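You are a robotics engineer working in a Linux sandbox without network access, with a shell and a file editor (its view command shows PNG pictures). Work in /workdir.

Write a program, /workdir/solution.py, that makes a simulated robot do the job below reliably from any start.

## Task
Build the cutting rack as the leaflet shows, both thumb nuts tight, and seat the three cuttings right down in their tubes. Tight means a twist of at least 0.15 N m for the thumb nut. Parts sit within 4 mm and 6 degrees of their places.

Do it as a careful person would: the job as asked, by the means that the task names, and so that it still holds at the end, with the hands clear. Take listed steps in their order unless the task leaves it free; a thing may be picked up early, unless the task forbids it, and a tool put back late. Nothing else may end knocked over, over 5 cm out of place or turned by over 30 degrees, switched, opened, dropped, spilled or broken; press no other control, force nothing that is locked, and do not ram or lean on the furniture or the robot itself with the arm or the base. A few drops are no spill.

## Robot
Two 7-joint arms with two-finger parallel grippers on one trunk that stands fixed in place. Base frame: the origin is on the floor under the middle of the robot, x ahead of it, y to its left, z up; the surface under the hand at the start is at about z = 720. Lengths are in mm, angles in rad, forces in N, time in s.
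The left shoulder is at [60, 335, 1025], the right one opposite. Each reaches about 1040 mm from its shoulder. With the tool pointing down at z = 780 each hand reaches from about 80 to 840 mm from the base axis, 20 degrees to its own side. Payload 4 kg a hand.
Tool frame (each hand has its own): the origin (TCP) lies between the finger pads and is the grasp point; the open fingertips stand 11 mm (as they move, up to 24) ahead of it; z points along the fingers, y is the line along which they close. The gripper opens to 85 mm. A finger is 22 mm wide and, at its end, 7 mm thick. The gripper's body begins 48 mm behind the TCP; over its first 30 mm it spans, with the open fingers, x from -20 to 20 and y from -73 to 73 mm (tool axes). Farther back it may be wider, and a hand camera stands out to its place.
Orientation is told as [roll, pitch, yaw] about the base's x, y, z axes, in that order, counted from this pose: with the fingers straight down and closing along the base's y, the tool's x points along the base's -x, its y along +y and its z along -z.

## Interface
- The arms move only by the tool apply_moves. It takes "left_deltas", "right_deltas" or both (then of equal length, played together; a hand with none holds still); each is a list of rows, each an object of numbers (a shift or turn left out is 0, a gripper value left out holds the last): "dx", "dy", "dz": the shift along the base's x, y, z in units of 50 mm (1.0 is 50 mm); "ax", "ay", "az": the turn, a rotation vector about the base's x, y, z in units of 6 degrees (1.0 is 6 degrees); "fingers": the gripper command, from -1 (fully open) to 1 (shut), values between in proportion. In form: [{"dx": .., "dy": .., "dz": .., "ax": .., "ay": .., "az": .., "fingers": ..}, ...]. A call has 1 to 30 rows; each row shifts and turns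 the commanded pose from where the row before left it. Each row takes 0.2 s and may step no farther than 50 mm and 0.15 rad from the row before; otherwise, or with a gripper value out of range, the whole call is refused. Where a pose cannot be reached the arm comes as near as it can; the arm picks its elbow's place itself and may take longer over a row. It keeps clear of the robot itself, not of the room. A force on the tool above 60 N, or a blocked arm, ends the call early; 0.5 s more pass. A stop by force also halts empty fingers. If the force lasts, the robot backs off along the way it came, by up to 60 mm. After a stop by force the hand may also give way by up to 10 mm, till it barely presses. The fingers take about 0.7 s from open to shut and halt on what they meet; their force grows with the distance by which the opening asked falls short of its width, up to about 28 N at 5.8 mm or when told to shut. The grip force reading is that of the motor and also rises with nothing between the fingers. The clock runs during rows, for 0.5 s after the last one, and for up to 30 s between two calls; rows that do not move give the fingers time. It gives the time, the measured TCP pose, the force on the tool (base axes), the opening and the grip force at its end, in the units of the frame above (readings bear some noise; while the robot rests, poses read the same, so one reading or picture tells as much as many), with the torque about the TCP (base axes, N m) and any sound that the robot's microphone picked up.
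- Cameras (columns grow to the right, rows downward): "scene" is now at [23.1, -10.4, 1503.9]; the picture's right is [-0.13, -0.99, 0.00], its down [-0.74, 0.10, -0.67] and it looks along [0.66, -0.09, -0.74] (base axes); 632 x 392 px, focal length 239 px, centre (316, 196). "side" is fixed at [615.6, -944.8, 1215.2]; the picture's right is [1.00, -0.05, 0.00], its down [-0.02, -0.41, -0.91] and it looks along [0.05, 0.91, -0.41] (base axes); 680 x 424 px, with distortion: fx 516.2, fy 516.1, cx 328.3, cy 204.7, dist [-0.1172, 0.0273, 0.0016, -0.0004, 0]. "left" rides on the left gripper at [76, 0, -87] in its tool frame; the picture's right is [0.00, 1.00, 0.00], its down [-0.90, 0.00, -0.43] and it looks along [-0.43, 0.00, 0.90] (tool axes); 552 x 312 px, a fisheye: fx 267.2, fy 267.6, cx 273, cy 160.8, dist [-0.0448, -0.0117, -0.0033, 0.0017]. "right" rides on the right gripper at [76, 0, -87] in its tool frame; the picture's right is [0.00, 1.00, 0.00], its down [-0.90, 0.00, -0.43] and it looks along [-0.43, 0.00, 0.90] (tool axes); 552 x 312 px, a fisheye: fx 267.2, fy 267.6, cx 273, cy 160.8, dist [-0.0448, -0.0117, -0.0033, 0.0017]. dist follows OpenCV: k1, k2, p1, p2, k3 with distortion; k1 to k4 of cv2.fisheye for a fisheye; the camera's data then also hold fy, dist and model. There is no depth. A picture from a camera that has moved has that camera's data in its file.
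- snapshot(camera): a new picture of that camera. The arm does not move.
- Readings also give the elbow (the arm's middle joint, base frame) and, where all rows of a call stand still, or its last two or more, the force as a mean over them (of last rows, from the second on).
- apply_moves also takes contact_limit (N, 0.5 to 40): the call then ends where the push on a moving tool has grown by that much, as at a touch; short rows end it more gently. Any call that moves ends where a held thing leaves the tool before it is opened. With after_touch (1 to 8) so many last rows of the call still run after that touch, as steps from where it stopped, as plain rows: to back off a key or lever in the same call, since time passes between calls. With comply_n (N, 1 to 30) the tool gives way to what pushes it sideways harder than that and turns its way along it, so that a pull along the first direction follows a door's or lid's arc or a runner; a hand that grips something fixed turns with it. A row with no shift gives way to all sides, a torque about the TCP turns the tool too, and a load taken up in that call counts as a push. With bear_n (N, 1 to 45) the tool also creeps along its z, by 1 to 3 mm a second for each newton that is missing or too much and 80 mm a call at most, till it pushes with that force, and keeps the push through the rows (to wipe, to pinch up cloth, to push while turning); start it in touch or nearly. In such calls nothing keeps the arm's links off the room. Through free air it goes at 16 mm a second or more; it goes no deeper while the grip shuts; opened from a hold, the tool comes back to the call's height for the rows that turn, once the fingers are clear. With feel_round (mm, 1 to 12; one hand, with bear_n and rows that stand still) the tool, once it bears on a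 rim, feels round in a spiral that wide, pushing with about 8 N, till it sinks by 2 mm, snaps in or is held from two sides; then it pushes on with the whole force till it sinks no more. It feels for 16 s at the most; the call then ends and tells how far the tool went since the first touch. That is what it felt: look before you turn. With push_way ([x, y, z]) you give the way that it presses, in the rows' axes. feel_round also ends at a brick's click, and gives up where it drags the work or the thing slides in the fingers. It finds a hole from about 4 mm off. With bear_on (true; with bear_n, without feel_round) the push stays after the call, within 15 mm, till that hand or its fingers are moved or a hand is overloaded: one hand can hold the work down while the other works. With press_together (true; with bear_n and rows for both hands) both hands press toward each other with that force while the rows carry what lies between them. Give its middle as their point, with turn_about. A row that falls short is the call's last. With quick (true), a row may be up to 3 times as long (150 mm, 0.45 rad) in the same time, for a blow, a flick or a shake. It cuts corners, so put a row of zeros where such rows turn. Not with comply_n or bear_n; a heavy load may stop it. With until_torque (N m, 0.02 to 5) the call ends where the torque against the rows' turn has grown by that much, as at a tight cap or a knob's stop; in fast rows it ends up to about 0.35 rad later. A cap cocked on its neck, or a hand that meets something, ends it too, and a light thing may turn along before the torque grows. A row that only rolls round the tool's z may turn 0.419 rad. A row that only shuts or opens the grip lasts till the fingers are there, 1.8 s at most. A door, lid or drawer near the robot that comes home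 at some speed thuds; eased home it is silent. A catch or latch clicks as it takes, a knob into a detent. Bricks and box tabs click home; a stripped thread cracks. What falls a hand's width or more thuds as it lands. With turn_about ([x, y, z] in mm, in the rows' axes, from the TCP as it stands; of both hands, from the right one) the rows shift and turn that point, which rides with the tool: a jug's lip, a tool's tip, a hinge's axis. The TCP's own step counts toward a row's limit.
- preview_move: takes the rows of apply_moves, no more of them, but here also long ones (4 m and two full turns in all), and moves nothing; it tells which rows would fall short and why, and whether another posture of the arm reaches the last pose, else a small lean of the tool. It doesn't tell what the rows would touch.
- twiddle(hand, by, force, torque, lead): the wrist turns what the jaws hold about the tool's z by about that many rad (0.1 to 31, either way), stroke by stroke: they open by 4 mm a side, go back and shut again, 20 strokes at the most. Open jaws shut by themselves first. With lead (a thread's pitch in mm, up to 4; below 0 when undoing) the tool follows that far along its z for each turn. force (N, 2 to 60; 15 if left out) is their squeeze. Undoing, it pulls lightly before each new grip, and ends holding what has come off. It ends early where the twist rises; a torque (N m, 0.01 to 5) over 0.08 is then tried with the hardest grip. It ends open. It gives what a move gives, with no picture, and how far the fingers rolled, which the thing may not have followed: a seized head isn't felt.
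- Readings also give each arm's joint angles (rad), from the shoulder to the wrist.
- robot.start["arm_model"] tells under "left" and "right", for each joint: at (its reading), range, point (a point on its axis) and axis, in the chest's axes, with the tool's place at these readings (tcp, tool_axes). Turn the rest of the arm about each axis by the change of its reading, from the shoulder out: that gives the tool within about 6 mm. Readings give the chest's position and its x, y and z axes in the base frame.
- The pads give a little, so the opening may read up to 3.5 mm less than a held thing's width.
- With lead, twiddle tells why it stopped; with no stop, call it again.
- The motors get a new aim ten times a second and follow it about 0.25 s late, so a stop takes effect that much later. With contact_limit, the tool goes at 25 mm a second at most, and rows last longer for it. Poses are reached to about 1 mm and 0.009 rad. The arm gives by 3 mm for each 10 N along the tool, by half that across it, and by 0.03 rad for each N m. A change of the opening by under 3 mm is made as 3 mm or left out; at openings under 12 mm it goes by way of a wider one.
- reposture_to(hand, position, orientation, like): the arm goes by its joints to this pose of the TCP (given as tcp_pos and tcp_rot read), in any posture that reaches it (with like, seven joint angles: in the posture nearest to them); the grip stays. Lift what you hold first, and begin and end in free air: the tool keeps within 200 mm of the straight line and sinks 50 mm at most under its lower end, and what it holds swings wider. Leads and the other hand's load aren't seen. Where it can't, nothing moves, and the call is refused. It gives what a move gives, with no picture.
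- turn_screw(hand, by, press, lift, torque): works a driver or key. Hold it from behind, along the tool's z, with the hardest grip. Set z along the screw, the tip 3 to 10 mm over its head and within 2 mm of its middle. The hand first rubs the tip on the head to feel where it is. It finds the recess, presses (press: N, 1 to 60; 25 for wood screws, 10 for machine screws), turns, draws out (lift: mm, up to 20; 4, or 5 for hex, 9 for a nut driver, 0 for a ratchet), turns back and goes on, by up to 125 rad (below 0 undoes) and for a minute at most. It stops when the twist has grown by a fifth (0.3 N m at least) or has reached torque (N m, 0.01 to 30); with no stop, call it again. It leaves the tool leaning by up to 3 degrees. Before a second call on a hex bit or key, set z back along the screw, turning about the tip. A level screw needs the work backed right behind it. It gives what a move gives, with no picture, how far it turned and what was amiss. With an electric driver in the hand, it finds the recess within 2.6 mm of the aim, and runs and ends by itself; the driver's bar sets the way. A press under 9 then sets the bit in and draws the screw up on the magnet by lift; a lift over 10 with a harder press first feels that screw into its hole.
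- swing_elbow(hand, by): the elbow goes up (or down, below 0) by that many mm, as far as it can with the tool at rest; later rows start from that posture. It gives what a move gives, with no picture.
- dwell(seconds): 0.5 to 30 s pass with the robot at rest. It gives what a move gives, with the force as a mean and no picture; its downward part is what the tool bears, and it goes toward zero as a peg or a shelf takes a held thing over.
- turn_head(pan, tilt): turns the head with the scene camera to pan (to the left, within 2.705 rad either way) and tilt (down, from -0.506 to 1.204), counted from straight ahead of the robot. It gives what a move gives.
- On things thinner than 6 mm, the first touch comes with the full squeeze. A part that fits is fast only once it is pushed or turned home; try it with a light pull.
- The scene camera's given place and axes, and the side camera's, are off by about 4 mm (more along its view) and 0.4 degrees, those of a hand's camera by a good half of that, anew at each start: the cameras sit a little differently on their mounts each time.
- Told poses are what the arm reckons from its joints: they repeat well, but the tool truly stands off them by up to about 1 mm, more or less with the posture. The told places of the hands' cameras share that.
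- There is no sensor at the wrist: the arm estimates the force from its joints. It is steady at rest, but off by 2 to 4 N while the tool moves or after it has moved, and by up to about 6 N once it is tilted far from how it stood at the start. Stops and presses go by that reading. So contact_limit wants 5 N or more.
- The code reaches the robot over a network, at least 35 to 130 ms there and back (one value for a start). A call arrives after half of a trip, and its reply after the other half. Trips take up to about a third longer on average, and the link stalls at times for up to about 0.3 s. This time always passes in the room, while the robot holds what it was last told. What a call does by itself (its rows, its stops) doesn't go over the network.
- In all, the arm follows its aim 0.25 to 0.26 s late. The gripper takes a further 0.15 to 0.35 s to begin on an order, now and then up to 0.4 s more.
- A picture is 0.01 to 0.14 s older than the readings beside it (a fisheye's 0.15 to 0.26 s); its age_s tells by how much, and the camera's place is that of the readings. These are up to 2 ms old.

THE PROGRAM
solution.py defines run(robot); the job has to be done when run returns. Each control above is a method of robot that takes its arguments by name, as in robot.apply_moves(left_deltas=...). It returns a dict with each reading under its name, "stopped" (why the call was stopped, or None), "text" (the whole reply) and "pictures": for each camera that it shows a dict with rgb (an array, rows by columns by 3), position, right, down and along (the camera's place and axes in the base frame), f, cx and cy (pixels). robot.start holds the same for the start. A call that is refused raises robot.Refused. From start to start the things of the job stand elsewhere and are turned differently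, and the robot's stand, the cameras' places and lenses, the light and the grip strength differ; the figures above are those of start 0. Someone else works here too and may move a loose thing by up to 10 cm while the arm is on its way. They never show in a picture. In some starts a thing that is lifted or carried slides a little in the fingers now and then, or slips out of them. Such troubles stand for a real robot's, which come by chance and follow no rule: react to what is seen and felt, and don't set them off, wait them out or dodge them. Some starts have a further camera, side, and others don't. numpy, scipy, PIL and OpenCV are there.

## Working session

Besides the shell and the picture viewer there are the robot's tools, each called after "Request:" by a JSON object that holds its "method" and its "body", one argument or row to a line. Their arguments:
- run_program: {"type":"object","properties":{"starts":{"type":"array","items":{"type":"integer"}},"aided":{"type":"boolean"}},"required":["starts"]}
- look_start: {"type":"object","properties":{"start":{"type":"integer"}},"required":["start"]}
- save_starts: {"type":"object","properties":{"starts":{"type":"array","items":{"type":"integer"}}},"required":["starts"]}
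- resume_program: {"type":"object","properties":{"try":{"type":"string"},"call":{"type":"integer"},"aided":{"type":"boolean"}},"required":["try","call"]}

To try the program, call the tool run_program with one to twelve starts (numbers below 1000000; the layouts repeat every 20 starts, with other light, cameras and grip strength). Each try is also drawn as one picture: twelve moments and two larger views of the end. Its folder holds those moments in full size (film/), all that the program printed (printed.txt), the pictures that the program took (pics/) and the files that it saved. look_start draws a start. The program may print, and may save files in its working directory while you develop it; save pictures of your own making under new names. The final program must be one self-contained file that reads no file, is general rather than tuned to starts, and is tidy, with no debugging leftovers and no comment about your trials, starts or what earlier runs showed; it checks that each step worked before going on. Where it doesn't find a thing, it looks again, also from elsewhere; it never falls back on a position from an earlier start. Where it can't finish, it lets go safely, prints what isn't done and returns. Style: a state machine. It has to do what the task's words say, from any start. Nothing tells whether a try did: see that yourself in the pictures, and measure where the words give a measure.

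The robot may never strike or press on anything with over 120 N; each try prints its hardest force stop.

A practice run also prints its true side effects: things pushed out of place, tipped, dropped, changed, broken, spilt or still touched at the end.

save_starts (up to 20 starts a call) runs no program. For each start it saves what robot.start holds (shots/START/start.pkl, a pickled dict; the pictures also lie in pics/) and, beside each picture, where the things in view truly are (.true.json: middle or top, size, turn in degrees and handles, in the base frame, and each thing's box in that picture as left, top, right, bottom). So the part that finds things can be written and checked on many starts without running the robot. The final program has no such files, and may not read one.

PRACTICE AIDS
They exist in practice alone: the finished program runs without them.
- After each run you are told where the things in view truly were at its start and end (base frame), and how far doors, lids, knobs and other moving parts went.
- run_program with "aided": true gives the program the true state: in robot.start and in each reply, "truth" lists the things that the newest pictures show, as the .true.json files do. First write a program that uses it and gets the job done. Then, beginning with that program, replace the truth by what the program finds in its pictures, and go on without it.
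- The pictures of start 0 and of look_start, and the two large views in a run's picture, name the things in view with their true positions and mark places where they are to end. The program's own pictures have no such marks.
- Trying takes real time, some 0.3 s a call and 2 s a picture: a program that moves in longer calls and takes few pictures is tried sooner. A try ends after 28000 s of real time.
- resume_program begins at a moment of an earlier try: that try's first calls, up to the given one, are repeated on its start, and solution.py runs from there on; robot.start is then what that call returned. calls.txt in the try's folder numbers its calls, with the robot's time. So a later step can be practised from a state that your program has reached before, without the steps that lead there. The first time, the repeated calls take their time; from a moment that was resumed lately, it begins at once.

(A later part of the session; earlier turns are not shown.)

```bash
cd /workdir; ls; wc -l src/*; cat mk.sh; cat src/a_geometry.py src/b_kit.py
```

```text
anom.py
bundle.py
cam.py
dv.py
dw.py
ed.py
explib.py
ins.sh
lg.sh
mk.sh
nutset.py
old
pics
rect.py
runs
shots
solution.py
src
start0
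t1.py
t10.py
t11.py
t12.py
t13.py
t14.py
t15.py
t2.py
t3.py
t4.py
t5.py
t6.py
t7.py
t8.py
t9.py
tw.sh
v
vl.py
  222 src/a_geometry.py
  248 src/b_kit.py
  308 src/c_vision.py
  157 src/d_hands.py
  129 src/e_planning.py
   94 src/f_scene.py
  467 src/g_job.py
   93 src/z_dev.py
 1718 total
#!/bin/bash
# mk.sh [dev [hook]] : builds solution.py
cd /workdir
if [ "$1" = dev ]; then cat src/[a-y]*.py src/z_dev.py $2 > solution.py; else cat src/[a-y]*.py > solution.py; fi
python3 -c "import ast;ast.parse(open('solution.py').read())" && wc -l solution.py
"""Builds the cutting rack: uprights, rail, thumb nuts, tubes, cuttings.

Every thing is found by fitting the edges of a solid model of it to the hand
cameras' pictures. A state machine takes each part through find, pick, align,
insert, fasten and verify, and goes back to finding it when a check fails.
Lengths are in mm, angles in rad, forces in N; poses are 4 x 4 matrices.
"""
import re
from collections import Counter, namedtuple
from functools import lru_cache
from itertools import product

import cv2
import numpy as np
from scipy import ndimage
from scipy.spatial import ConvexHull
from scipy.spatial.transform import Rotation

X, Y, Z = np.eye(3)


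# ------------------------------------------------------------------ geometry

def shift(x=0.0, y=0.0, z=0.0):
    pose = np.eye(4)
    pose[:3, 3] = x, y, z
    return pose


def turn(rotvec, about=(0.0, 0.0, 0.0)):
    pose = np.eye(4)
    pose[:3, :3] = Rotation.from_rotvec(np.array(rotvec, float)).as_matrix()
    pose[:3, 3] = about - pose[:3, :3] @ about
    return pose


def placed(pose, position):
    """The same orientation at another position."""
    moved = pose.copy()
    moved[:3, 3] = position
    return moved


def inverse(pose):
    back = np.eye(4)
    back[:3, :3] = pose[:3, :3].T
    back[:3, 3] = -pose[:3, 3] @ pose[:3, :3]
    return back


def apply(pose, points):
    return np.asarray(points, float) @ pose[:3, :3].T + pose[:3, 3]


def apply_each(poses, points):
    return points @ np.swapaxes(poses[..., :3, :3], -1, -2) + poses[..., None, :3, 3]


def norm(vectors):
    return np.linalg.norm(vectors, axis=-1)


def unit(vectors):
    return vectors / np.maximum(norm(vectors), 1e-9)[..., None]


def rotation_between(start, end):
    return Rotation.from_matrix(end[:3, :3] @ start[:3, :3].T).as_rotvec()


def swing(start, end):
    """The shortest rotation vector that takes one direction to another."""
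    axis = np.cross(start, end)
    return unit(axis) * np.arctan2(norm(axis), start @ end)


def tilt_of(pose):
    return float(np.arccos(np.clip(pose[2, 2], -1, 1)))


def heading(pose):
    return float(np.arctan2(pose[1, 0], pose[0, 0]))


def nearest_angle(angle, reference):
    """The angle, give or take full turns, that lies nearest to the reference."""
    return reference + (angle - reference + np.pi) % (2 * np.pi) - np.pi


def lattice(spans, steps):
    """The points of a regular grid about the origin."""
    axes = [np.arange(-(span // step), span // step + 1) * step for span, step in zip(spans, steps)]
    return np.stack(np.meshgrid(*axes), -1).reshape(-1, len(axes))


def spread_out(points, count):
    """So many of the points, each as far as can be from those before it."""
    chosen = points[:1]
    while len(chosen) < count:
        chosen = np.r_[chosen, [points[norm(points[:, None] - chosen).min(1).argmax()]]]
    return chosen


def circle(radius, x=0.0, y=0.0, z=0.0, sides=24):
    angle = (np.arange(sides) + 0.5) * 2 * np.pi / sides
    return np.c_[x + radius * np.cos(angle), y + radius * np.sin(angle), np.full(sides, z)]


def rectangle(half_x, half_y, x=0.0, y=0.0, z=0.0):
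    return np.array([[1, 1, 0], [-1, 1, 0], [-1, -1, 0], [1, -1, 0]]) * [half_x, half_y, 0] + [x, y, z]


def box(half_x, half_y, low, high, x=0.0, y=0.0):
    return np.r_[rectangle(half_x, half_y, x, y, low), rectangle(half_x, half_y, x, y, high)]


def lathe(*profile, sides=24):
    """The corners of a turned body, from (radius, height) pairs."""
    return np.concatenate([circle(radius, z=z, sides=sides) for radius, z in profile])


class Solid:
    """The convex hull of some corners, with its face planes and its edges."""

    def __init__(self, corners):
        self.corners = corners = np.asarray(corners, float)
        hull = ConvexHull(corners)
        planes = hull.equations
        self.planes = planes[np.unique(np.round(planes, 4) + 0.0, axis=0, return_index=True)[1]]
        self.centre = corners.mean(0)
        self.radius = norm(corners - self.centre).max()
        self.edges = [(*corners[np.delete(triangle, k)], planes[i, :3], planes[j, :3])
                      for i, triangle in enumerate(hull.simplices)
                      for k, j in enumerate(hull.neighbors[i])
                      if i < j and planes[i, :3] @ planes[j, :3] < 0.9999]

    def distance(self, points):
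        """A lower bound of the points' distance; negative inside."""
        return (points @ self.planes[:, :3].T + self.planes[:, 3]).max(-1)

    def hides(self, eye, points, margin):
        """Which sight lines pass through the solid grown by the margin."""
        height = self.planes[:, :3] @ eye + self.planes[:, 3] - margin
        rate = (points - eye) @ self.planes[:, :3].T
        crossing = -height / np.where(np.abs(rate) < 1e-9, 1e-9, rate)
        enter = np.where(rate < -1e-9, crossing, 0.0).max(1)
        leave = np.where(rate < -1e-9, 1.0, crossing).min(1)
        return enter < np.minimum(leave, 1.0)


class Model:
    """A thing's shape: solids whose edges show, rims of holes, and vague bulk.

    A rim is a polygon that runs anticlockwise when seen from outside. Bulk
    hides what is behind it and is in the way, but has no edges to go by.
    """

    def __init__(self, solids=(), rims=(), bulk=(), spacing=2.0):
        self.shape = list(solids), list(rims), list(bulk)
        shown = [Solid(corners) for corners in solids]
        self.solids = shown + [Solid(corners) for corners in bulk]
        self.corners = np.concatenate([solid.corners for solid in self.solids])
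        self.low, self.high = self.corners.min(0), self.corners.max(0)
        self.centre = (self.low + self.high) / 2
        self.radius = norm(self.corners - self.centre).max()
        rows = [np.zeros((0, 13))]
        for solid in shown:
            samples = self.sample(solid.edges, spacing)
            for other in shown:
                if other is not solid:
                    samples = samples[other.distance(samples[:, :3]) > 0.05]
            rows.append(samples)
        for rim in rims:
            outward = unit(np.cross(rim[1] - rim[0], rim[2] - rim[1]))
            sides = zip(rim, np.roll(rim, -1, 0))
            rows.append(self.sample([(a, b, outward, outward) for a, b in sides], spacing))
        rows = np.concatenate(rows)
        self.points, self.tangents, self.faces_a, self.faces_b = np.split(rows[:, :12], 4, 1)
        self.lengths = rows[:, 12]
        bend = (self.faces_a * self.faces_b).sum(1)
        self.crease = (bend < 0.75) | (bend > 0.9999)

    @staticmethod
    def sample(edges, spacing):
        rows = []
        for a, b, face_a, face_b in edges:
            count = max(1, round(norm(b - a) / spacing))
            share = (np.arange(count)[:, None] + 0.5) / count
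            common = np.r_[unit(b - a), face_a, face_b, norm(b - a) / count]
            rows.append(np.c_[a + share * (b - a), np.tile(common, (count, 1))])
        return np.concatenate(rows)

    @classmethod
    def joined(cls, members):
        """One rigid model from (model, pose) pairs."""
        return cls(*([apply(pose, corners) for model, pose in members for corners in model.shape[k]]
                     for k in range(3)))

    def cloud(self, pose):
        """Points that outline the model's volume at a pose."""
        return apply(pose, np.r_[self.corners, self.points[::3]])

    def distance(self, points):
        return np.min([solid.distance(points) for solid in self.solids], 0)

    def hides(self, eye, points, margin):
        hidden = np.zeros(len(points), bool)
        sight = points - eye
        for solid in self.solids:
            share = np.clip(sight @ (solid.centre - eye) / (sight * sight).sum(1), 0, 1)
            close = norm(eye + share[:, None] * sight - solid.centre) < solid.radius + 2 * abs(margin)
            if close.any():
                hidden[close] |= solid.hides(eye, points[close], margin)
        return hidden

    def edges_seen_from(self, eye):
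        """The edge samples that the eye sees as outline or crease."""
        sight = eye - self.points
        front_a = (sight * self.faces_a).sum(1) > 0
        front_b = (sight * self.faces_b).sum(1) > 0
        index = np.flatnonzero((front_a != front_b) | (front_a & self.crease))
        return index[~self.hides(eye, self.points[index], -0.1)]


# --------------------------------------------------------------- the gripper

FULL_OPENING = 85.0
PLAYS = (28, 20, 14, 9)  # how much wider than a part the fingers open, as room allows
DOWN = np.diag([-1.0, 1.0, -1.0, 1.0])  # the tool pointing down, closing along y


def fingertip(opening):
    """How far the fingertips stand ahead of the TCP."""
    return float(np.interp(opening, [14, 24, 42, 55, 70, 85], [24.3, 23.9, 22, 19.6, 16, 11]))


def pad_outline(opening, y):
    edge = [(11, -37.4), (11, -3.2), (8.1, 0), (-8.1, 0), (-11, -3.2), (-11, -37.4)]
    return np.array([(x, y, fingertip(opening) + z) for x, z in edge])


def pad_marks(opening):
    """The outlines of the pads and of their pale side strips."""
    rims = []
    for side in (-1, 1):
        strip = [(1.7, -37.4), (6.6, -37.4), (6.6, -3.2), (1.7, -3.2)]
        rims.append(pad_outline(opening, side * opening / 2)[::side])
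        rims.append(np.array([(11, side * (opening / 2 + y), fingertip(opening) + z) for y, z in strip])[::side])
    return Model(rims=rims, bulk=[box(10, 10, -70, -60)], spacing=1.5)


def finger_solids(opening):
    inner, tip = opening / 2, fingertip(opening)
    solids = []
    for side in (-1, 1):
        solids.append(np.r_[pad_outline(opening, side * inner), pad_outline(opening, side * (inner + 7))])
        solids.append(box(8, 3, tip - 40, tip - 11, y=side * (inner + 10)))
        solids.append(np.r_[box(15, 11, tip - 50, tip - 38, y=side * (inner + 13)),
                            rectangle(20, 29, y=side * 44, z=-62)])
    return solids


@lru_cache(None)
def finger_shade(opening):
    """What the fingers cover in their own camera's picture, with a margin."""
    pads = [box(12, 4.6, fingertip(opening) - 38, fingertip(opening) + 0.8, y=side * (opening / 2 + 3.5))
            for side in (-1, 1)]
    return Model(bulk=finger_solids(opening) + pads)


HAND_BODY = Model([box(20, 73, -78, -48), lathe((43, -78), (47, -310), sides=16), box(28, 50, -115, -78, x=68)],
                  spacing=8)


@lru_cache(None)
def hand_cloud(opening):
    """Points that outline the hand and wrist, in the tool frame."""
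    fingers = Model(finger_solids(opening), spacing=5)
    return np.r_[fingers.corners, fingers.points, HAND_BODY.points]


# ------------------------------------------------------------------- the kit

TABLE_HEIGHT = 720.0
BOARD_THICKNESS = 12.0
BASE_THICKNESS = 20.0
MORTISES = (-90.0, 90.0)
POCKETS = (46.0, 0.0, -46.0)  # from left to right
THREAD_PITCH = 1.0
NUT_TRAVEL = 6.0  # from resting on the stud to touching the rail
NUT_TORQUE = 0.24
LEAST_NUT_TORQUE = 0.18  # enough where the fingers slip before they reach the full torque

# Means and deviations of log(red / green), log(blue / green) and log(green), relative to the board.
COLOURS = {
    "board": ((0.0, 0.0, -0.3), (0.06, 0.07, 0.6)),
    "table": ((0.28, -0.14, -0.8), (0.09, 0.07, 0.3)),
    "dark wood": ((0.51, -0.02, -1.7), (0.13, 0.15, 0.7)),
    "oak": ((0.58, -0.42, -1.7), (0.18, 0.16, 0.7)),
    "lit oak": ((0.43, -0.38, -0.5), (0.1, 0.15, 0.17)),
    "brass": ((0.22, -0.8, -0.9), (0.14, 0.27, 0.8)),
    "glint": ((-0.3, 0.4, 0.3), (0.17, 0.3, 0.25)),
    "glass": ((-0.27, -0.07, -0.95), (0.11, 0.11, 0.35)),
    "green leaf": ((-0.72, -1.05, -0.9), (0.14, 0.35, 0.6)),
    "green collar": ((-1.2, -1.2, -1.6), (0.25, 0.3, 0.6)),
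    "pink leaf": ((0.56, 0.55, -1.5), (0.17, 0.16, 0.8)),
    "pink collar": ((1.3, 1.03, -2.6), (0.27, 0.22, 0.6)),
    "yellow leaf": ((-0.1, -1.3, -1.0), (0.15, 0.45, 0.8)),
    "yellow collar": ((0.25, -1.7, -1.5), (0.13, 0.35, 0.6)),
}

# The same two ratios for the cuttings as the leaflet prints them, relative to its paper.
INKS = {"green": (-0.8, -1.6), "pink": (1.6, 0.55), "yellow": (0.55, -2.05)}

Grasp = namedtuple("Grasp", "pose width cost")


def grasps(point, closing, width, leans, depths, best_lean=0.0, cost=0.0, way=-Z):
    """Tool poses in a part's frame that close on a point of it.

    A lean turns the tool from the given way about the closing direction; a
    depth is how far the fingertips pass the point, the first being the best.
    """
    found = []
    for lean in leans:
        forward = apply(turn(closing * lean), way)
        for side in (1, -1):
            for rank, depth in enumerate(depths):
                pose = shift(*(point + (depth - fingertip(width)) * forward))
                pose[:3, :3] = np.c_[np.cross(side * closing, forward), side * closing, forward]
                found.append(Grasp(pose, width, cost + 0.3 * rank + 0.5 * (abs(lean) - best_lean) ** 2))
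    return found


class Kind:
    """One sort of part.

    turns: how many turns about its z leave it the same.
    holder, stand: what it is supplied in, and the height of its origin there.
    rests, props: the orientations in which it lies firm, and others in which it may land.
    holds, rescues: the grasps with which it is fitted, and others that only serve to move it.
    entry: how far above its seat it first meets the rack.
    aside: how far it has to be held off its seat to let the camera see the rack.
    push: the force with which it is pressed home.
    snag: stopped higher than this above its seat, it is felt into place.
    tolerance: how far from its seat it may seem to be: sideways, upward and in angle.
    leeway: the most that a first fit may doubt a guessed pose, where a picture tells little.
    gains: the weights of brightness and of colour in finding its edges.
    least_support: the share of its edges that has to be found to count as seen.
    """

    def __init__(self, name, model, colours, turns, stand, holder=None, rests=(), props=(), holds=(), rescues=(),
                 entry=0.0, aside=0.0, push=15.0, snag=2.0, tolerance=(6, 3, 0.1), leeway=np.inf,
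                 gains=(1, 1), least_support=0.4):
        self.name, self.model, self.colours, self.turns = name, model, colours, turns
        self.stand, self.holder, self.entry, self.aside = stand, holder, entry, aside
        self.push, self.snag, self.tolerance, self.leeway = push, snag, tolerance, leeway
        self.gains, self.least_support = gains, least_support
        self.round = turns > 2
        self.rests, self.props = ([shift(z=-apply(turn(tilt), model.corners)[:, 2].min()) @ turn(tilt) for tilt in tilts]
                                  for tilts in (rests, props))
        self.holds, self.rescues = (list(filter(self.leaves_room, options)) for options in (holds, rescues))
        trials = np.random.default_rng(0).uniform(model.low, model.high, (4000, 3))
        depths = -model.distance(trials)
        self.inside = spread_out(trials[depths > 1.5], 40)
        self.skin = spread_out(np.r_[model.corners, trials[abs(depths) < 0.5]], 160)
        half = (model.high - model.low) / 2
        self.swings = [1, 1, 0.1 if self.round else 1] / np.sqrt(half @ half - half ** 2)  # rad per mm at its ends

    def leaves_room(self, grasp):
        """Whether the open hand keeps off the part itself."""
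        hand = hand_cloud(round(min(grasp.width + PLAYS[-1], FULL_OPENING)))
        return (self.model.distance(apply(grasp.pose, HAND_BODY.points)).min() > 4
                and self.model.distance(apply(grasp.pose, hand)).min() > -1)


FAN = np.arange(-1.6, 1.61, 0.1)  # leans from one side over the top to the other
SIDEWAYS = np.r_[-2.2:-0.9:0.2, 1.0:2.3:0.2]

BASE = Kind(
    "base",
    Model([box(40, 112, -BASE_THICKNESS, 0)],
          [rectangle(17.25, 7.5, y=y) for y in MORTISES] + [circle(12.9, y=y) for y in POCKETS],
          [cleat for x in (-1, 1) for y in (-1, 1)
           for cleat in (box(4, 14, -20, -12.5, 44.5 * x, 106.5 * y), box(14, 4, -20, -12.5, 34.5 * x, 116.5 * y))]),
    ["dark wood"], turns=2, stand=BASE_THICKNESS,
    holder=Model(bulk=[box(160, 390, -BOARD_THICKNESS, 0, x=10)]))

UPRIGHT = Kind(
    "upright",
    Model([box(17, 7, -14, 0), np.r_[box(32.3, 7, 0, 10.3), rectangle(21.2, 7, z=58)],
           lathe((2.85, 58), (2.85, 77), sides=16)]),
    ["oak", "lit oak"], turns=2, stand=14.0,
    holder=Model(bulk=[box(23.5, 13.5, 0, 12)]),
    rests=[np.pi / 2 * X], props=[0 * Z, 0.8 * X, 1.8 * Y],
    holds=(grasps(39 * Z, Y, 14, FAN, [12.5], best_lean=0.5)
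           + grasps(16 * Z, X, 64, FAN, [8, 5], best_lean=0.8, cost=1)),
    rescues=(grasps(-13 * Z, X, 34, SIDEWAYS, [5, 3], best_lean=1.6)
             + grasps(52 * Z, X, 50, SIDEWAYS, [5, 3], best_lean=1.6)
             + grasps(71 * Z, X, 5.7, np.r_[FAN[::2], SIDEWAYS], [5, 3], best_lean=1.6, cost=1)
             + [grasp for x in (-15, 15) for way in (Y, -Y)
                for grasp in grasps(22 * Z + x * X, Z, 72, [-0.3, 0, 0.3], [5, 3], cost=0.5, way=way)]),
    entry=14.0)

RAIL = Kind(
    "rail",
    Model([box(21, 106.3, 0, 10)],
          [circle(radius, y=y, z=z)[::way] for z, way in ((10, 1), (0, -1))
           for radius, places in ((13, POCKETS), (3.75, MORTISES)) for y in places]),
    ["dark wood"], turns=2, stand=12.0,
    holder=Model(bulk=[box(23, 5, 0, 12, y=y) for y in (-68, 68)]),
    rests=[0 * Z], props=[0.37 * X, 0.7 * Y, np.pi / 2 * Y],
    holds=([Grasp(turn(cant * Y, 5 * Z) @ grasp.pose, 42.5, grasp.cost + 100 * cant ** 4)
            for cant in (-0.3, -0.22, -0.11, 0, 0.11, 0.22, 0.3) for y in (-23, 0, 23)
            for grasp in grasps(5 * Z + y * Y, X, 42.5, FAN[10:-10], [9, 7, 5, 3.5], cost=abs(y) / 200)]
           + [grasp for way in (X, -X) for y in (-23, 23)
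              for grasp in grasps(5 * Z + y * Y - 21 * way, Z, 10, FAN[10:-10:2], [22, 16], cost=2, way=way)]),
    rescues=[grasp for y in (-90, -60, 60, 90)
             for grasp in grasps(5 * Z + y * Y, X, 42.5, FAN[8:-8:2], [7, 3.5], cost=abs(y) / 100)],
    entry=19.0, aside=75.0, snag=np.inf)

NUT = Kind(
    "thumb nut",
    Model([lathe((6.8, 0), (6.8, 5), sides=16), lathe((11, 5), (12.2, 5.25), (12.2, 13.5), (11.3, 15))],
          [circle(3.3, z=15, sides=12), circle(3.3, sides=12)[::-1]]),
    ["brass", "glint"], turns=24, stand=0.0,
    rests=[0 * Z, np.pi / 2 * Y], props=[0.8 * Y, np.pi * Y],
    holds=grasps(10 * Z, Y, 24, np.r_[-3.1:-0.15:0.1, -0.15:0.16:0.05, 0.2:3.15:0.1], [6.5, 4]),
    rescues=grasps(6 * Z, Y, 24, np.r_[-3.1:-1.9:0.1, 2:3.15:0.1], [5, 3.5], best_lean=2.4),
    entry=3.0, aside=35.0, snag=-np.inf, tolerance=(7, 10, np.pi), leeway=(9, 9, 0.8, 0.015, 0.015, 0.015))

TUBE = Kind(
    "tube",
    Model([lathe((3.4, 0.6), (7, 2.9), (9.3, 6.5), (9.9, 10), (9.9, 90.2), sides=20), lathe((12.2, 90.2), (12.2, 91.5))],
          [circle(10.2, z=91.5)]),
    ["glass"], turns=24, stand=0.0,
    holder=Model(bulk=[box(18.5, 18.5, 0, 22)]),
    rests=[np.pi / 2 * Y], props=[0.35 * Y, 0.9 * Y],
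    holds=grasps(87 * Z, Y, 24, FAN, [8, 5, 3], best_lean=0.3),
    rescues=[grasp for z in (20, 45, 70) for grasp in grasps(z * Z, Y, 24, SIDEWAYS, [6, 3], best_lean=1.6)],
    entry=73.0, push=18.0, snag=30.0, leeway=(9, 9, 9, 0.012, 0.012, 0.05), gains=(0.5, 2), least_support=0.25)


def cutting(colour):
    return Kind(
        colour + " cutting",
        Model([lathe((12.65, 0), (12.65, 13)), lathe((10, 0), (5.6, -19), sides=16), lathe((1.9, -19), (1.9, -44), sides=12)],
              bulk=[lathe((3, 13.5), (17, 27), (17, 40), (8, 47), sides=8)]),
        [colour + " leaf", colour + " collar"], turns=24, stand=47.0,
        holder=Model(bulk=[box(16, 16, 0, 47)]),
        rests=[1.44 * Y], props=[0.9 * Y, 1.9 * Y],
        holds=grasps(13 * Z, Y, 25, [1.4, 1.45, 1.5, 1.55, 1.6], [6.5], best_lean=1.55),
        rescues=grasps(6 * Z, Y, 25, SIDEWAYS, [6, 3], best_lean=1.6),
        entry=46.0, push=9.0, snag=3.0, gains=(0.6, 1))


CUTTINGS = {colour: cutting(colour) for colour in INKS}
SUPPLY = {UPRIGHT: 2, RAIL: 1, NUT: 2, TUBE: 3, **dict.fromkeys(CUTTINGS.values(), 1)}

Step = namedtuple("Step", "name kind seat")  # the seat is a position in the base's frame


def assembly_steps(colours):
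    """The leaflet's steps, given the cuttings' colours from left to right."""
    ends, places = list(zip(("right", "left"), MORTISES)), list(zip(("left", "middle", "right"), POCKETS))
    return ([Step(f"{end} upright", UPRIGHT, (0, y, 0)) for end, y in ends]
            + [Step("rail", RAIL, (0, 0, 58))]
            + [Step(f"{end} thumb nut", NUT, (0, y, 68)) for end, y in ends]
            + [Step(f"{place} tube", TUBE, (0, y, -5)) for place, y in places]
            + [Step(f"{colour} cutting", CUTTINGS[colour], (0, y, 87)) for colour, y in zip(colours, POCKETS)])
```

```bash
cd /workdir; cat src/c_vision.py
```

```text
# -------------------------------------------------------------------- vision

WORK_AREA = lattice((270, 570, 0), (3, 3, 1)) + [750, -50, TABLE_HEIGHT]
NOISE = np.random.default_rng(0).standard_normal((2000, 6))


def colour_mix(gains):
    """From red, green and blue to brightness and two colour differences."""
    mix = np.array([[0.3, 1.5, 0.5], [0.5, -1.5, 0.5], [0.2, 0.0, -1.0]])
    return (mix * [gains[0], gains[1], 1.0]).astype(np.float32)


def edge_strength(contrast):
    return contrast ** 2 / (contrast ** 2 + 0.1 ** 2)


def camera_pose(picture):
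    pose = shift(*picture["position"])
    pose[:3, :3] = Rotation.from_matrix(np.c_[picture["right"], picture["down"], picture["along"]]).as_matrix()
    return pose


class View:
    """A hand camera's picture, with the camera's pose and what stands in its way."""

    def __init__(self, picture, pose, blockers=()):
        self.rgb = np.asarray(picture["rgb"])
        self.pose, self.eye = pose, pose[:3, 3]
        self.focal = np.array([picture["f"], picture["fy"]])
        self.centre = np.array([picture["cx"], picture["cy"]])
        self.bulge = [*picture["dist"][::-1], 1.0]
        self.blockers = list(blockers)
        self.light = cv2.GaussianBlur((self.rgb.astype(np.float32) / 255) ** 2.2 + 0.008, (0, 0), 0.6)
        rows, columns = np.nonzero(cv2.blur(self.rgb.max(2), (5, 5)) > 25)
        lit = np.zeros(self.rgb.shape[:2], np.uint8)
        cv2.fillConvexPoly(lit, cv2.convexHull(np.c_[columns, rows].astype(np.int32)), 1)
        self.usable = ndimage.binary_erosion(lit, iterations=5).astype(np.float32)
        self.edge_maps = {}

    def project(self, points):
        local = (points - self.eye) @ self.pose[:3, :3]
        off_axis = np.maximum(np.hypot(local[..., 0], local[..., 1]), 1e-9)
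        angle = np.arctan2(off_axis, local[..., 2])
        bent = angle * np.polyval(self.bulge, np.minimum(angle, 1.3) ** 2)
        return self.centre + self.focal * local[..., :2] * (bent / off_axis)[..., None]

    def jacobian(self, points):
        """Pixels per mm along the base's axes, as points x 2 x 3."""
        steps = self.project(points[:, None] + 0.1 * np.eye(3)) - self.project(points)[:, None]
        return steps.transpose(0, 2, 1) / 0.1

    @staticmethod
    def read(image, pixels):
        """The image's values at the pixels, zero outside it."""
        flat = pixels.reshape(-1, 2).astype(np.float32)
        grid = np.pad(flat, ((0, 512 - len(flat) % 512), (0, 0))).reshape(-1, 512, 2)
        values = cv2.remap(image, grid, None, cv2.INTER_LINEAR).reshape(-1, *image.shape[2:])
        return values[:len(flat)].reshape(pixels.shape[:-1] + image.shape[2:])

    def sees(self, points, blockers=()):
        seen = self.read(self.usable, self.project(points)) > 0.99
        for model, pose in [*self.blockers, *blockers]:
            if seen.any():
                back = inverse(pose)
                seen[seen] = ~model.hides(apply(back, self.eye), apply(back, points[seen]), -0.5)
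        return seen

    def edge_map(self, gains):
        """Per pixel, (a, b, c): an edge with normal angle t scores (a + b cos 2t + c sin 2t) squared."""
        if gains not in self.edge_maps:
            channels = np.log(cv2.GaussianBlur(self.light, (0, 0), 0.7)) @ colour_mix(gains)
            down, right = np.gradient(channels, axis=(0, 1))
            xx, xy, yy = (right * right).sum(2), (right * down).sum(2), (down * down).sum(2)
            energy = xx + yy + 1e-9
            scale = np.sqrt(edge_strength(np.sqrt(energy))) * self.usable / (2 * energy)
            self.edge_maps[gains] = np.dstack([energy, xx - yy, 2 * xy]) * scale[..., None]
        return self.edge_maps[gains]

    def colour_map(self, names):
        """Per pixel, how likely it shows one of these colours; the pale board is the reference."""
        log = np.log(self.light)
        places = WORK_AREA[::17]
        samples = self.read(log, self.project(places[self.sees(places)]))
        log = log - np.median(samples[samples[:, 1] >= np.percentile(samples[:, 1], 70)], 0)
        feature = np.dstack([log[..., 0] - log[..., 1], log[..., 2] - log[..., 1], log[..., 1]])
        density = {name: np.exp(-0.5 * (((feature - np.float32(mean)) / np.float32(deviation)) ** 2).sum(2))
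                   / np.float32(np.prod(deviation)) for name, (mean, deviation) in COLOURS.items()}
        return sum(density[name] for name in names) / (sum(density.values()) + 0.3) * self.usable


class Edges:
    """The edges of a model at a pose, as they should appear in a view."""

    def __init__(self, model, pose, view, blockers=()):
        index = model.edges_seen_from(apply(inverse(pose), view.eye))
        self.index = index = index[view.sees(apply(pose, model.points[index]), blockers)]
        self.view = view
        self.points = apply(pose, model.points[index])
        self.pixels = view.project(self.points)
        self.jacobian = view.jacobian(self.points)
        along = np.einsum("nij,nj->ni", self.jacobian, model.tangents[index] @ pose[:3, :3].T)
        self.along = unit(along)
        self.across = self.along[:, ::-1] * [1, -1]
        self.weights = np.minimum(norm(along) * model.lengths[index], 5.0)

    def motion(self, basis, pivot):
        """Pixels per shift along and per turn about the basis's axes, as points x 2 x 6."""
        turning = np.cross((self.points - pivot)[:, None], self.jacobian)
        return np.concatenate([self.jacobian @ basis, turning @ basis], 2)

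    def confirmed(self, changes, basis, pivot, gains):
        """For each small change of the pose, the length of the edges that the picture confirms."""
        some = slice(None, None, 1 + len(self.points) // 120)
        moved = np.tensordot(changes, self.motion(basis, pivot)[some], (1, 2))
        nx, ny = self.across[some].T
        values = self.view.read(self.view.edge_map(gains), self.pixels[some] + moved)
        response = values[..., 0] + values[..., 1] * (nx * nx - ny * ny) + values[..., 2] * 2 * nx * ny
        return response ** 2 @ self.weights[some] * some.step

    def steps_near(self, reach, gains):
        """Offsets across each edge at which the picture has a step, and their strengths."""
        offsets = np.arange(-reach - 1, reach + 1.01, 0.5)
        lines = self.pixels[:, None] + offsets[:, None] * self.across[:, None]
        profile = 1e-4 + sum(View.read(self.view.light, lines + side * self.along[:, None]) for side in (-1.2, 0, 1.2))
        profile /= profile.mean(1, keepdims=True)
        slope = norm((profile[:, 2:] - profile[:, :-2]) @ colour_mix(gains))
        before, here, after = slope[:, :-2], slope[:, 1:-1], slope[:, 2:]
        peak = (here > before) & (here >= after)
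        between = 0.25 * (before - after) / np.minimum(before - 2 * here + after, -1e-9)
        strength = edge_strength(here / profile[:, 2:-2].mean(2))
        return offsets[2:-2] + np.where(peak, between, 0), np.where(peak, strength, 0)


def locate(model, guess, views, spread, blockers=(), gains=(1, 1), axes=np.eye(4), pivot=None):
    """Moves a model from a guessed pose until its edges lie on those in the views.

    spread holds the standard deviations of the guess: shifts along the given
    axes, then turns about them through the pivot. Returns the pose and its
    support, the share of the model's visible edges that were found there.
    """
    pivot = apply(guess, model.centre) if pivot is None else pivot
    basis, spread = axes[:3, :3], np.array(spread, float)

    def changed(change):
        return shift(*basis @ change[:3]) @ turn(basis @ change[3:], pivot) @ guess

    sights = [Edges(model, guess, view, blockers) for view in views]
    length = sum(edges.weights.sum() for edges in sights)
    if length < 15:
        return guess, 0.0
    trials = NOISE * spread * 1.3
    for narrowing in (0.3, 0.1, 0):
        score = sum(edges.confirmed(trials, basis, pivot, gains) for edges in sights) / length
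        best = trials[np.argsort(0.008 * ((trials / spread) ** 2).sum(1) - score)[:20]]
        trials = np.repeat(best, 30, 0) + NOISE[:600] * spread * narrowing
    change, prior = best[0], np.diag(1 / spread ** 2)
    for blur in (1.6, 1.0, 0.7):
        sights = [Edges(model, changed(change), view, blockers) for view in views]
        rows = np.concatenate([np.einsum("ni,nij->nj", edges.across, edges.motion(basis, pivot + basis @ change[:3]))
                               for edges in sights])
        offsets, strengths = map(np.concatenate, zip(*(edges.steps_near(np.ceil(2.5 * blur), gains) for edges in sights)))
        weights = np.concatenate([edges.weights for edges in sights])
        step = np.zeros(6)
        for _ in range(8):
            match = strengths * np.exp(-0.5 * ((offsets - (rows @ step)[:, None]) / blur) ** 2)
            total = match.sum(1)
            aim = (match * offsets).sum(1) / np.maximum(total, 1e-9)
            trust = weights / 6 * total / (total + 0.3) / blur ** 2
            step = np.linalg.solve(rows.T @ (rows * trust[:, None]) + prior, rows.T @ (trust * aim) - prior @ change)
        change = change + step
    found = (strengths * np.exp(-0.5 * (offsets - (rows @ step)[:, None]) ** 2)).max(1)
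    return changed(change), float(weights @ found / max(weights.sum(), 40))


def true_mount(picture, told_mount, opening):
    """Where a hand's camera really sits in the tool frame, going by the pads in its picture."""
    view, pads = View(picture, told_mount), pad_marks(opening)
    starts = [shift(*step) for step in lattice((4, 4, 0), (4, 4, 1)) @ told_mount[:3, :3].T]
    fits = [locate(pads, start, [view], [3] * 3 + [0.0035] * 3, pivot=view.eye) for start in starts]
    pose, support = max(fits, key=lambda fit: fit[1])
    return inverse(pose) @ told_mount, support


def colour_share(kind, poses, views, maps, blockers):
    """For each pose, the share of the part's visible body that has its colours."""
    points = apply_each(poses, kind.inside)
    total, count = 0.0, 0.0
    for view, image in zip(views, maps):
        seen = view.sees(points.reshape(-1, 3), blockers).reshape(points.shape[:2])
        total = total + (view.read(image, view.project(points)) * seen).sum(1)
        count = count + seen.sum(1)
    return total / np.maximum(count, 0.6 * len(kind.inside))


def terrain(obstacles, level):
    """A map of the heights, one pixel per mm, of the table and of all that reaches down to a level."""
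    heights = np.full((1600, 1200), TABLE_HEIGHT, np.float32)
    bodies = [apply(pose, solid.corners) for model, pose in obstacles for solid in model.solids]
    for corners in sorted(bodies, key=lambda corners: corners[:, 2].max()):
        if corners[:, 2].min() < level:
            outline = cv2.convexHull(np.round(corners[:, :2] + [0, 800]).astype(np.int32))
            cv2.fillConvexPoly(heights, outline, corners[:, 2].max())
    return cv2.erode(heights, np.ones((3, 3), np.uint8))


def settle(kind, guess, views, maps, blockers):
    """Leans and shifts a guessed pose until the part rests low on what is under it and lies on its colours."""
    centre = kind.model.centre
    heights = terrain(blockers, apply(guess, centre)[2] + 15)
    spread = np.r_[5, 5, 5, np.minimum(12 * kind.swings, 0.25)]
    trials = NOISE[:400] * spread
    for narrowing in (0.5, 0.3, 0.2, 0.1, 0):
        changes = np.tile(np.eye(4), (len(trials), 1, 1))
        changes[:, :3, :3], changes[:, :3, 3] = Rotation.from_rotvec(trials[:, 3:]).as_matrix(), trials[:, :3]
        poses = guess @ shift(*centre) @ changes @ shift(*-centre)
        skin = apply_each(poses, kind.skin)
        poses[:, 2, 3] -= (skin[..., 2] - View.read(heights, skin[..., :2] + [0, 800])).min(1)
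        score = (colour_share(kind, poses, views, maps, blockers) - 0.01 * (poses[:, 2] @ [*centre, 1])
                 - 0.002 * ((trials / spread) ** 2).sum(1))
        best = np.argsort(-score)[:10]
        trials = np.repeat(trials[best], 15, 0) + NOISE[:150] * spread * narrowing
    return poses[best[0]]


def seed_poses(kind, rest, floor, views, maps, blockers):
    """The places and headings at which a part in this rest covers more of its colours than lie round it."""
    centre = apply(rest, kind.model.centre)
    places = floor + centre[2] * Z
    colours = [view.read(cv2.GaussianBlur(image, (0, 0), 2), view.project(places)) for view, image in zip(views, maps)]
    places = places[np.max(colours, 0) > 0.25]
    if not len(places):
        return
    sights = [view.sees(places, blockers) for view in views]
    sizes = [int(4 * kind.model.radius * view.focal[0] / norm(places - view.eye).min()) for view in views]
    contrasts = [image - 0.7 * cv2.blur(image, (size, size)) for image, size in zip(maps, sizes)]
    upright = abs(rest[2, 2]) > 0.99
    turns = 1 if upright and kind.round else int(np.clip(kind.model.radius / 2, 12, 36)) * (1 if upright else 2)
    for angle in np.arange(turns) * (np.pi if upright else 2 * np.pi) / turns - np.pi / 2:
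        pose = turn(angle * Z) @ shift(*-centre) @ rest
        points = places[:, None] + apply(pose, kind.inside[:24])
        share = sum(view.read(image, view.project(points)).mean(1) * seen
                    for view, image, seen in zip(views, contrasts, sights)) / (np.sum(sights, 0) + 0.3)
        for _ in range(max(6, 40 // turns)):
            best = share.argmax()
            yield share[best], shift(*places[best]) @ pose
            share[norm(places - places[best]) < 10] = 0


def search(kind, views, rests, floor, blockers=(), guesses=(), leaning=False):
    """The likeliest poses of a part over any of the floor's points, as (score, pose), best first.

    rests are poses on a floor at height zero; a leaning part may be well off them.
    """
    maps = [view.colour_map(kind.colours) for view in views]
    seeds = [(1.0, -1, guess) for guess in guesses]
    seeds += [(share, k, pose) for k, rest in enumerate(rests) for share, pose in seed_poses(kind, rest, floor, views, maps, blockers)]
    tried, fits = [], []
    for share, k, seed in sorted(seeds, key=lambda seed: -seed[0]):
        centre = apply(seed, kind.model.centre)
        alike = sum(k == other and norm(centre - place) < max(kind.model.radius / 2, 25) for other, place in tried)
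        if share < 0.1 or alike >= (4 if leaning else 7) or len(tried) >= 30:
            continue
        tried.append((k, centre))
        starts = [(seed, (4, 4, 1, 0.02, 0.02, 0.07), np.eye(4))]
        if leaning:
            leaned = settle(kind, seed, views, maps, blockers)
            starts.append((leaned, np.r_[2, 2, 2, 2 * kind.swings], leaned))
        for start, spread, axes in starts:
            pose, support = locate(kind.model, start, views, spread, blockers, kind.gains, axes)
            fits.append((support * np.sqrt(colour_share(kind, pose[None], views, maps, blockers)[0]), pose))
    distinct = []
    for score, pose in sorted(fits, key=lambda fit: -fit[0]):
        if all(kind.model.distance(apply(inverse(other) @ pose, kind.inside)).min() > 0 for _, other in distinct):
            distinct.append((score, pose))
    return distinct


def colours_on_leaflet(view):
    """The cuttings' colours from left to right in the leaflet's view from above, or None."""
    log = np.log(view.light)
    paper = (log.min(2) > np.log(0.4) + np.percentile(log.min(2), 99)) & (log[..., 2] - log[..., 0] > -0.7)
    sheets, count = ndimage.label(ndimage.binary_closing(paper, iterations=1))
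    if not count:
        return None
    sheet = sheets == 1 + np.bincount(sheets.ravel())[1:].argmax()
    log = log - np.median(log[sheet], 0)
    figures, count = ndimage.label(ndimage.binary_opening(ndimage.binary_fill_holes(sheet) & ~sheet))
    for label in range(1, count + 1):
        rows, columns = np.nonzero(figures == label)
        if len(rows) < 200:
            continue
        middle, size, angle = cv2.minAreaRect(np.c_[columns, rows].astype(np.float32))
        angle = np.radians(angle + 90 * (size[1] > size[0]))
        if len(rows) < 0.85 * size[0] * size[1] or not 1.9 < max(size) / min(size) < 4:
            continue
        along = np.array([np.cos(angle), np.sin(angle)])
        along *= np.sign(along @ (Y @ view.pose[:3, :2]))
        order = []
        for y in POCKETS:
            spot = norm(np.c_[columns, rows] - middle - along * max(size) * y / 224) < 0.06 * max(size)
            pixels = log[rows[spot], columns[spot]]
            red, green, blue = pixels[pixels.sum(1) >= np.median(pixels.sum(1))].mean(0)
            order.append(min(INKS, key=lambda ink: norm(np.subtract(INKS[ink], (red - green, blue - green)))))
        if set(order) == set(INKS):
            return order
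    return None
```

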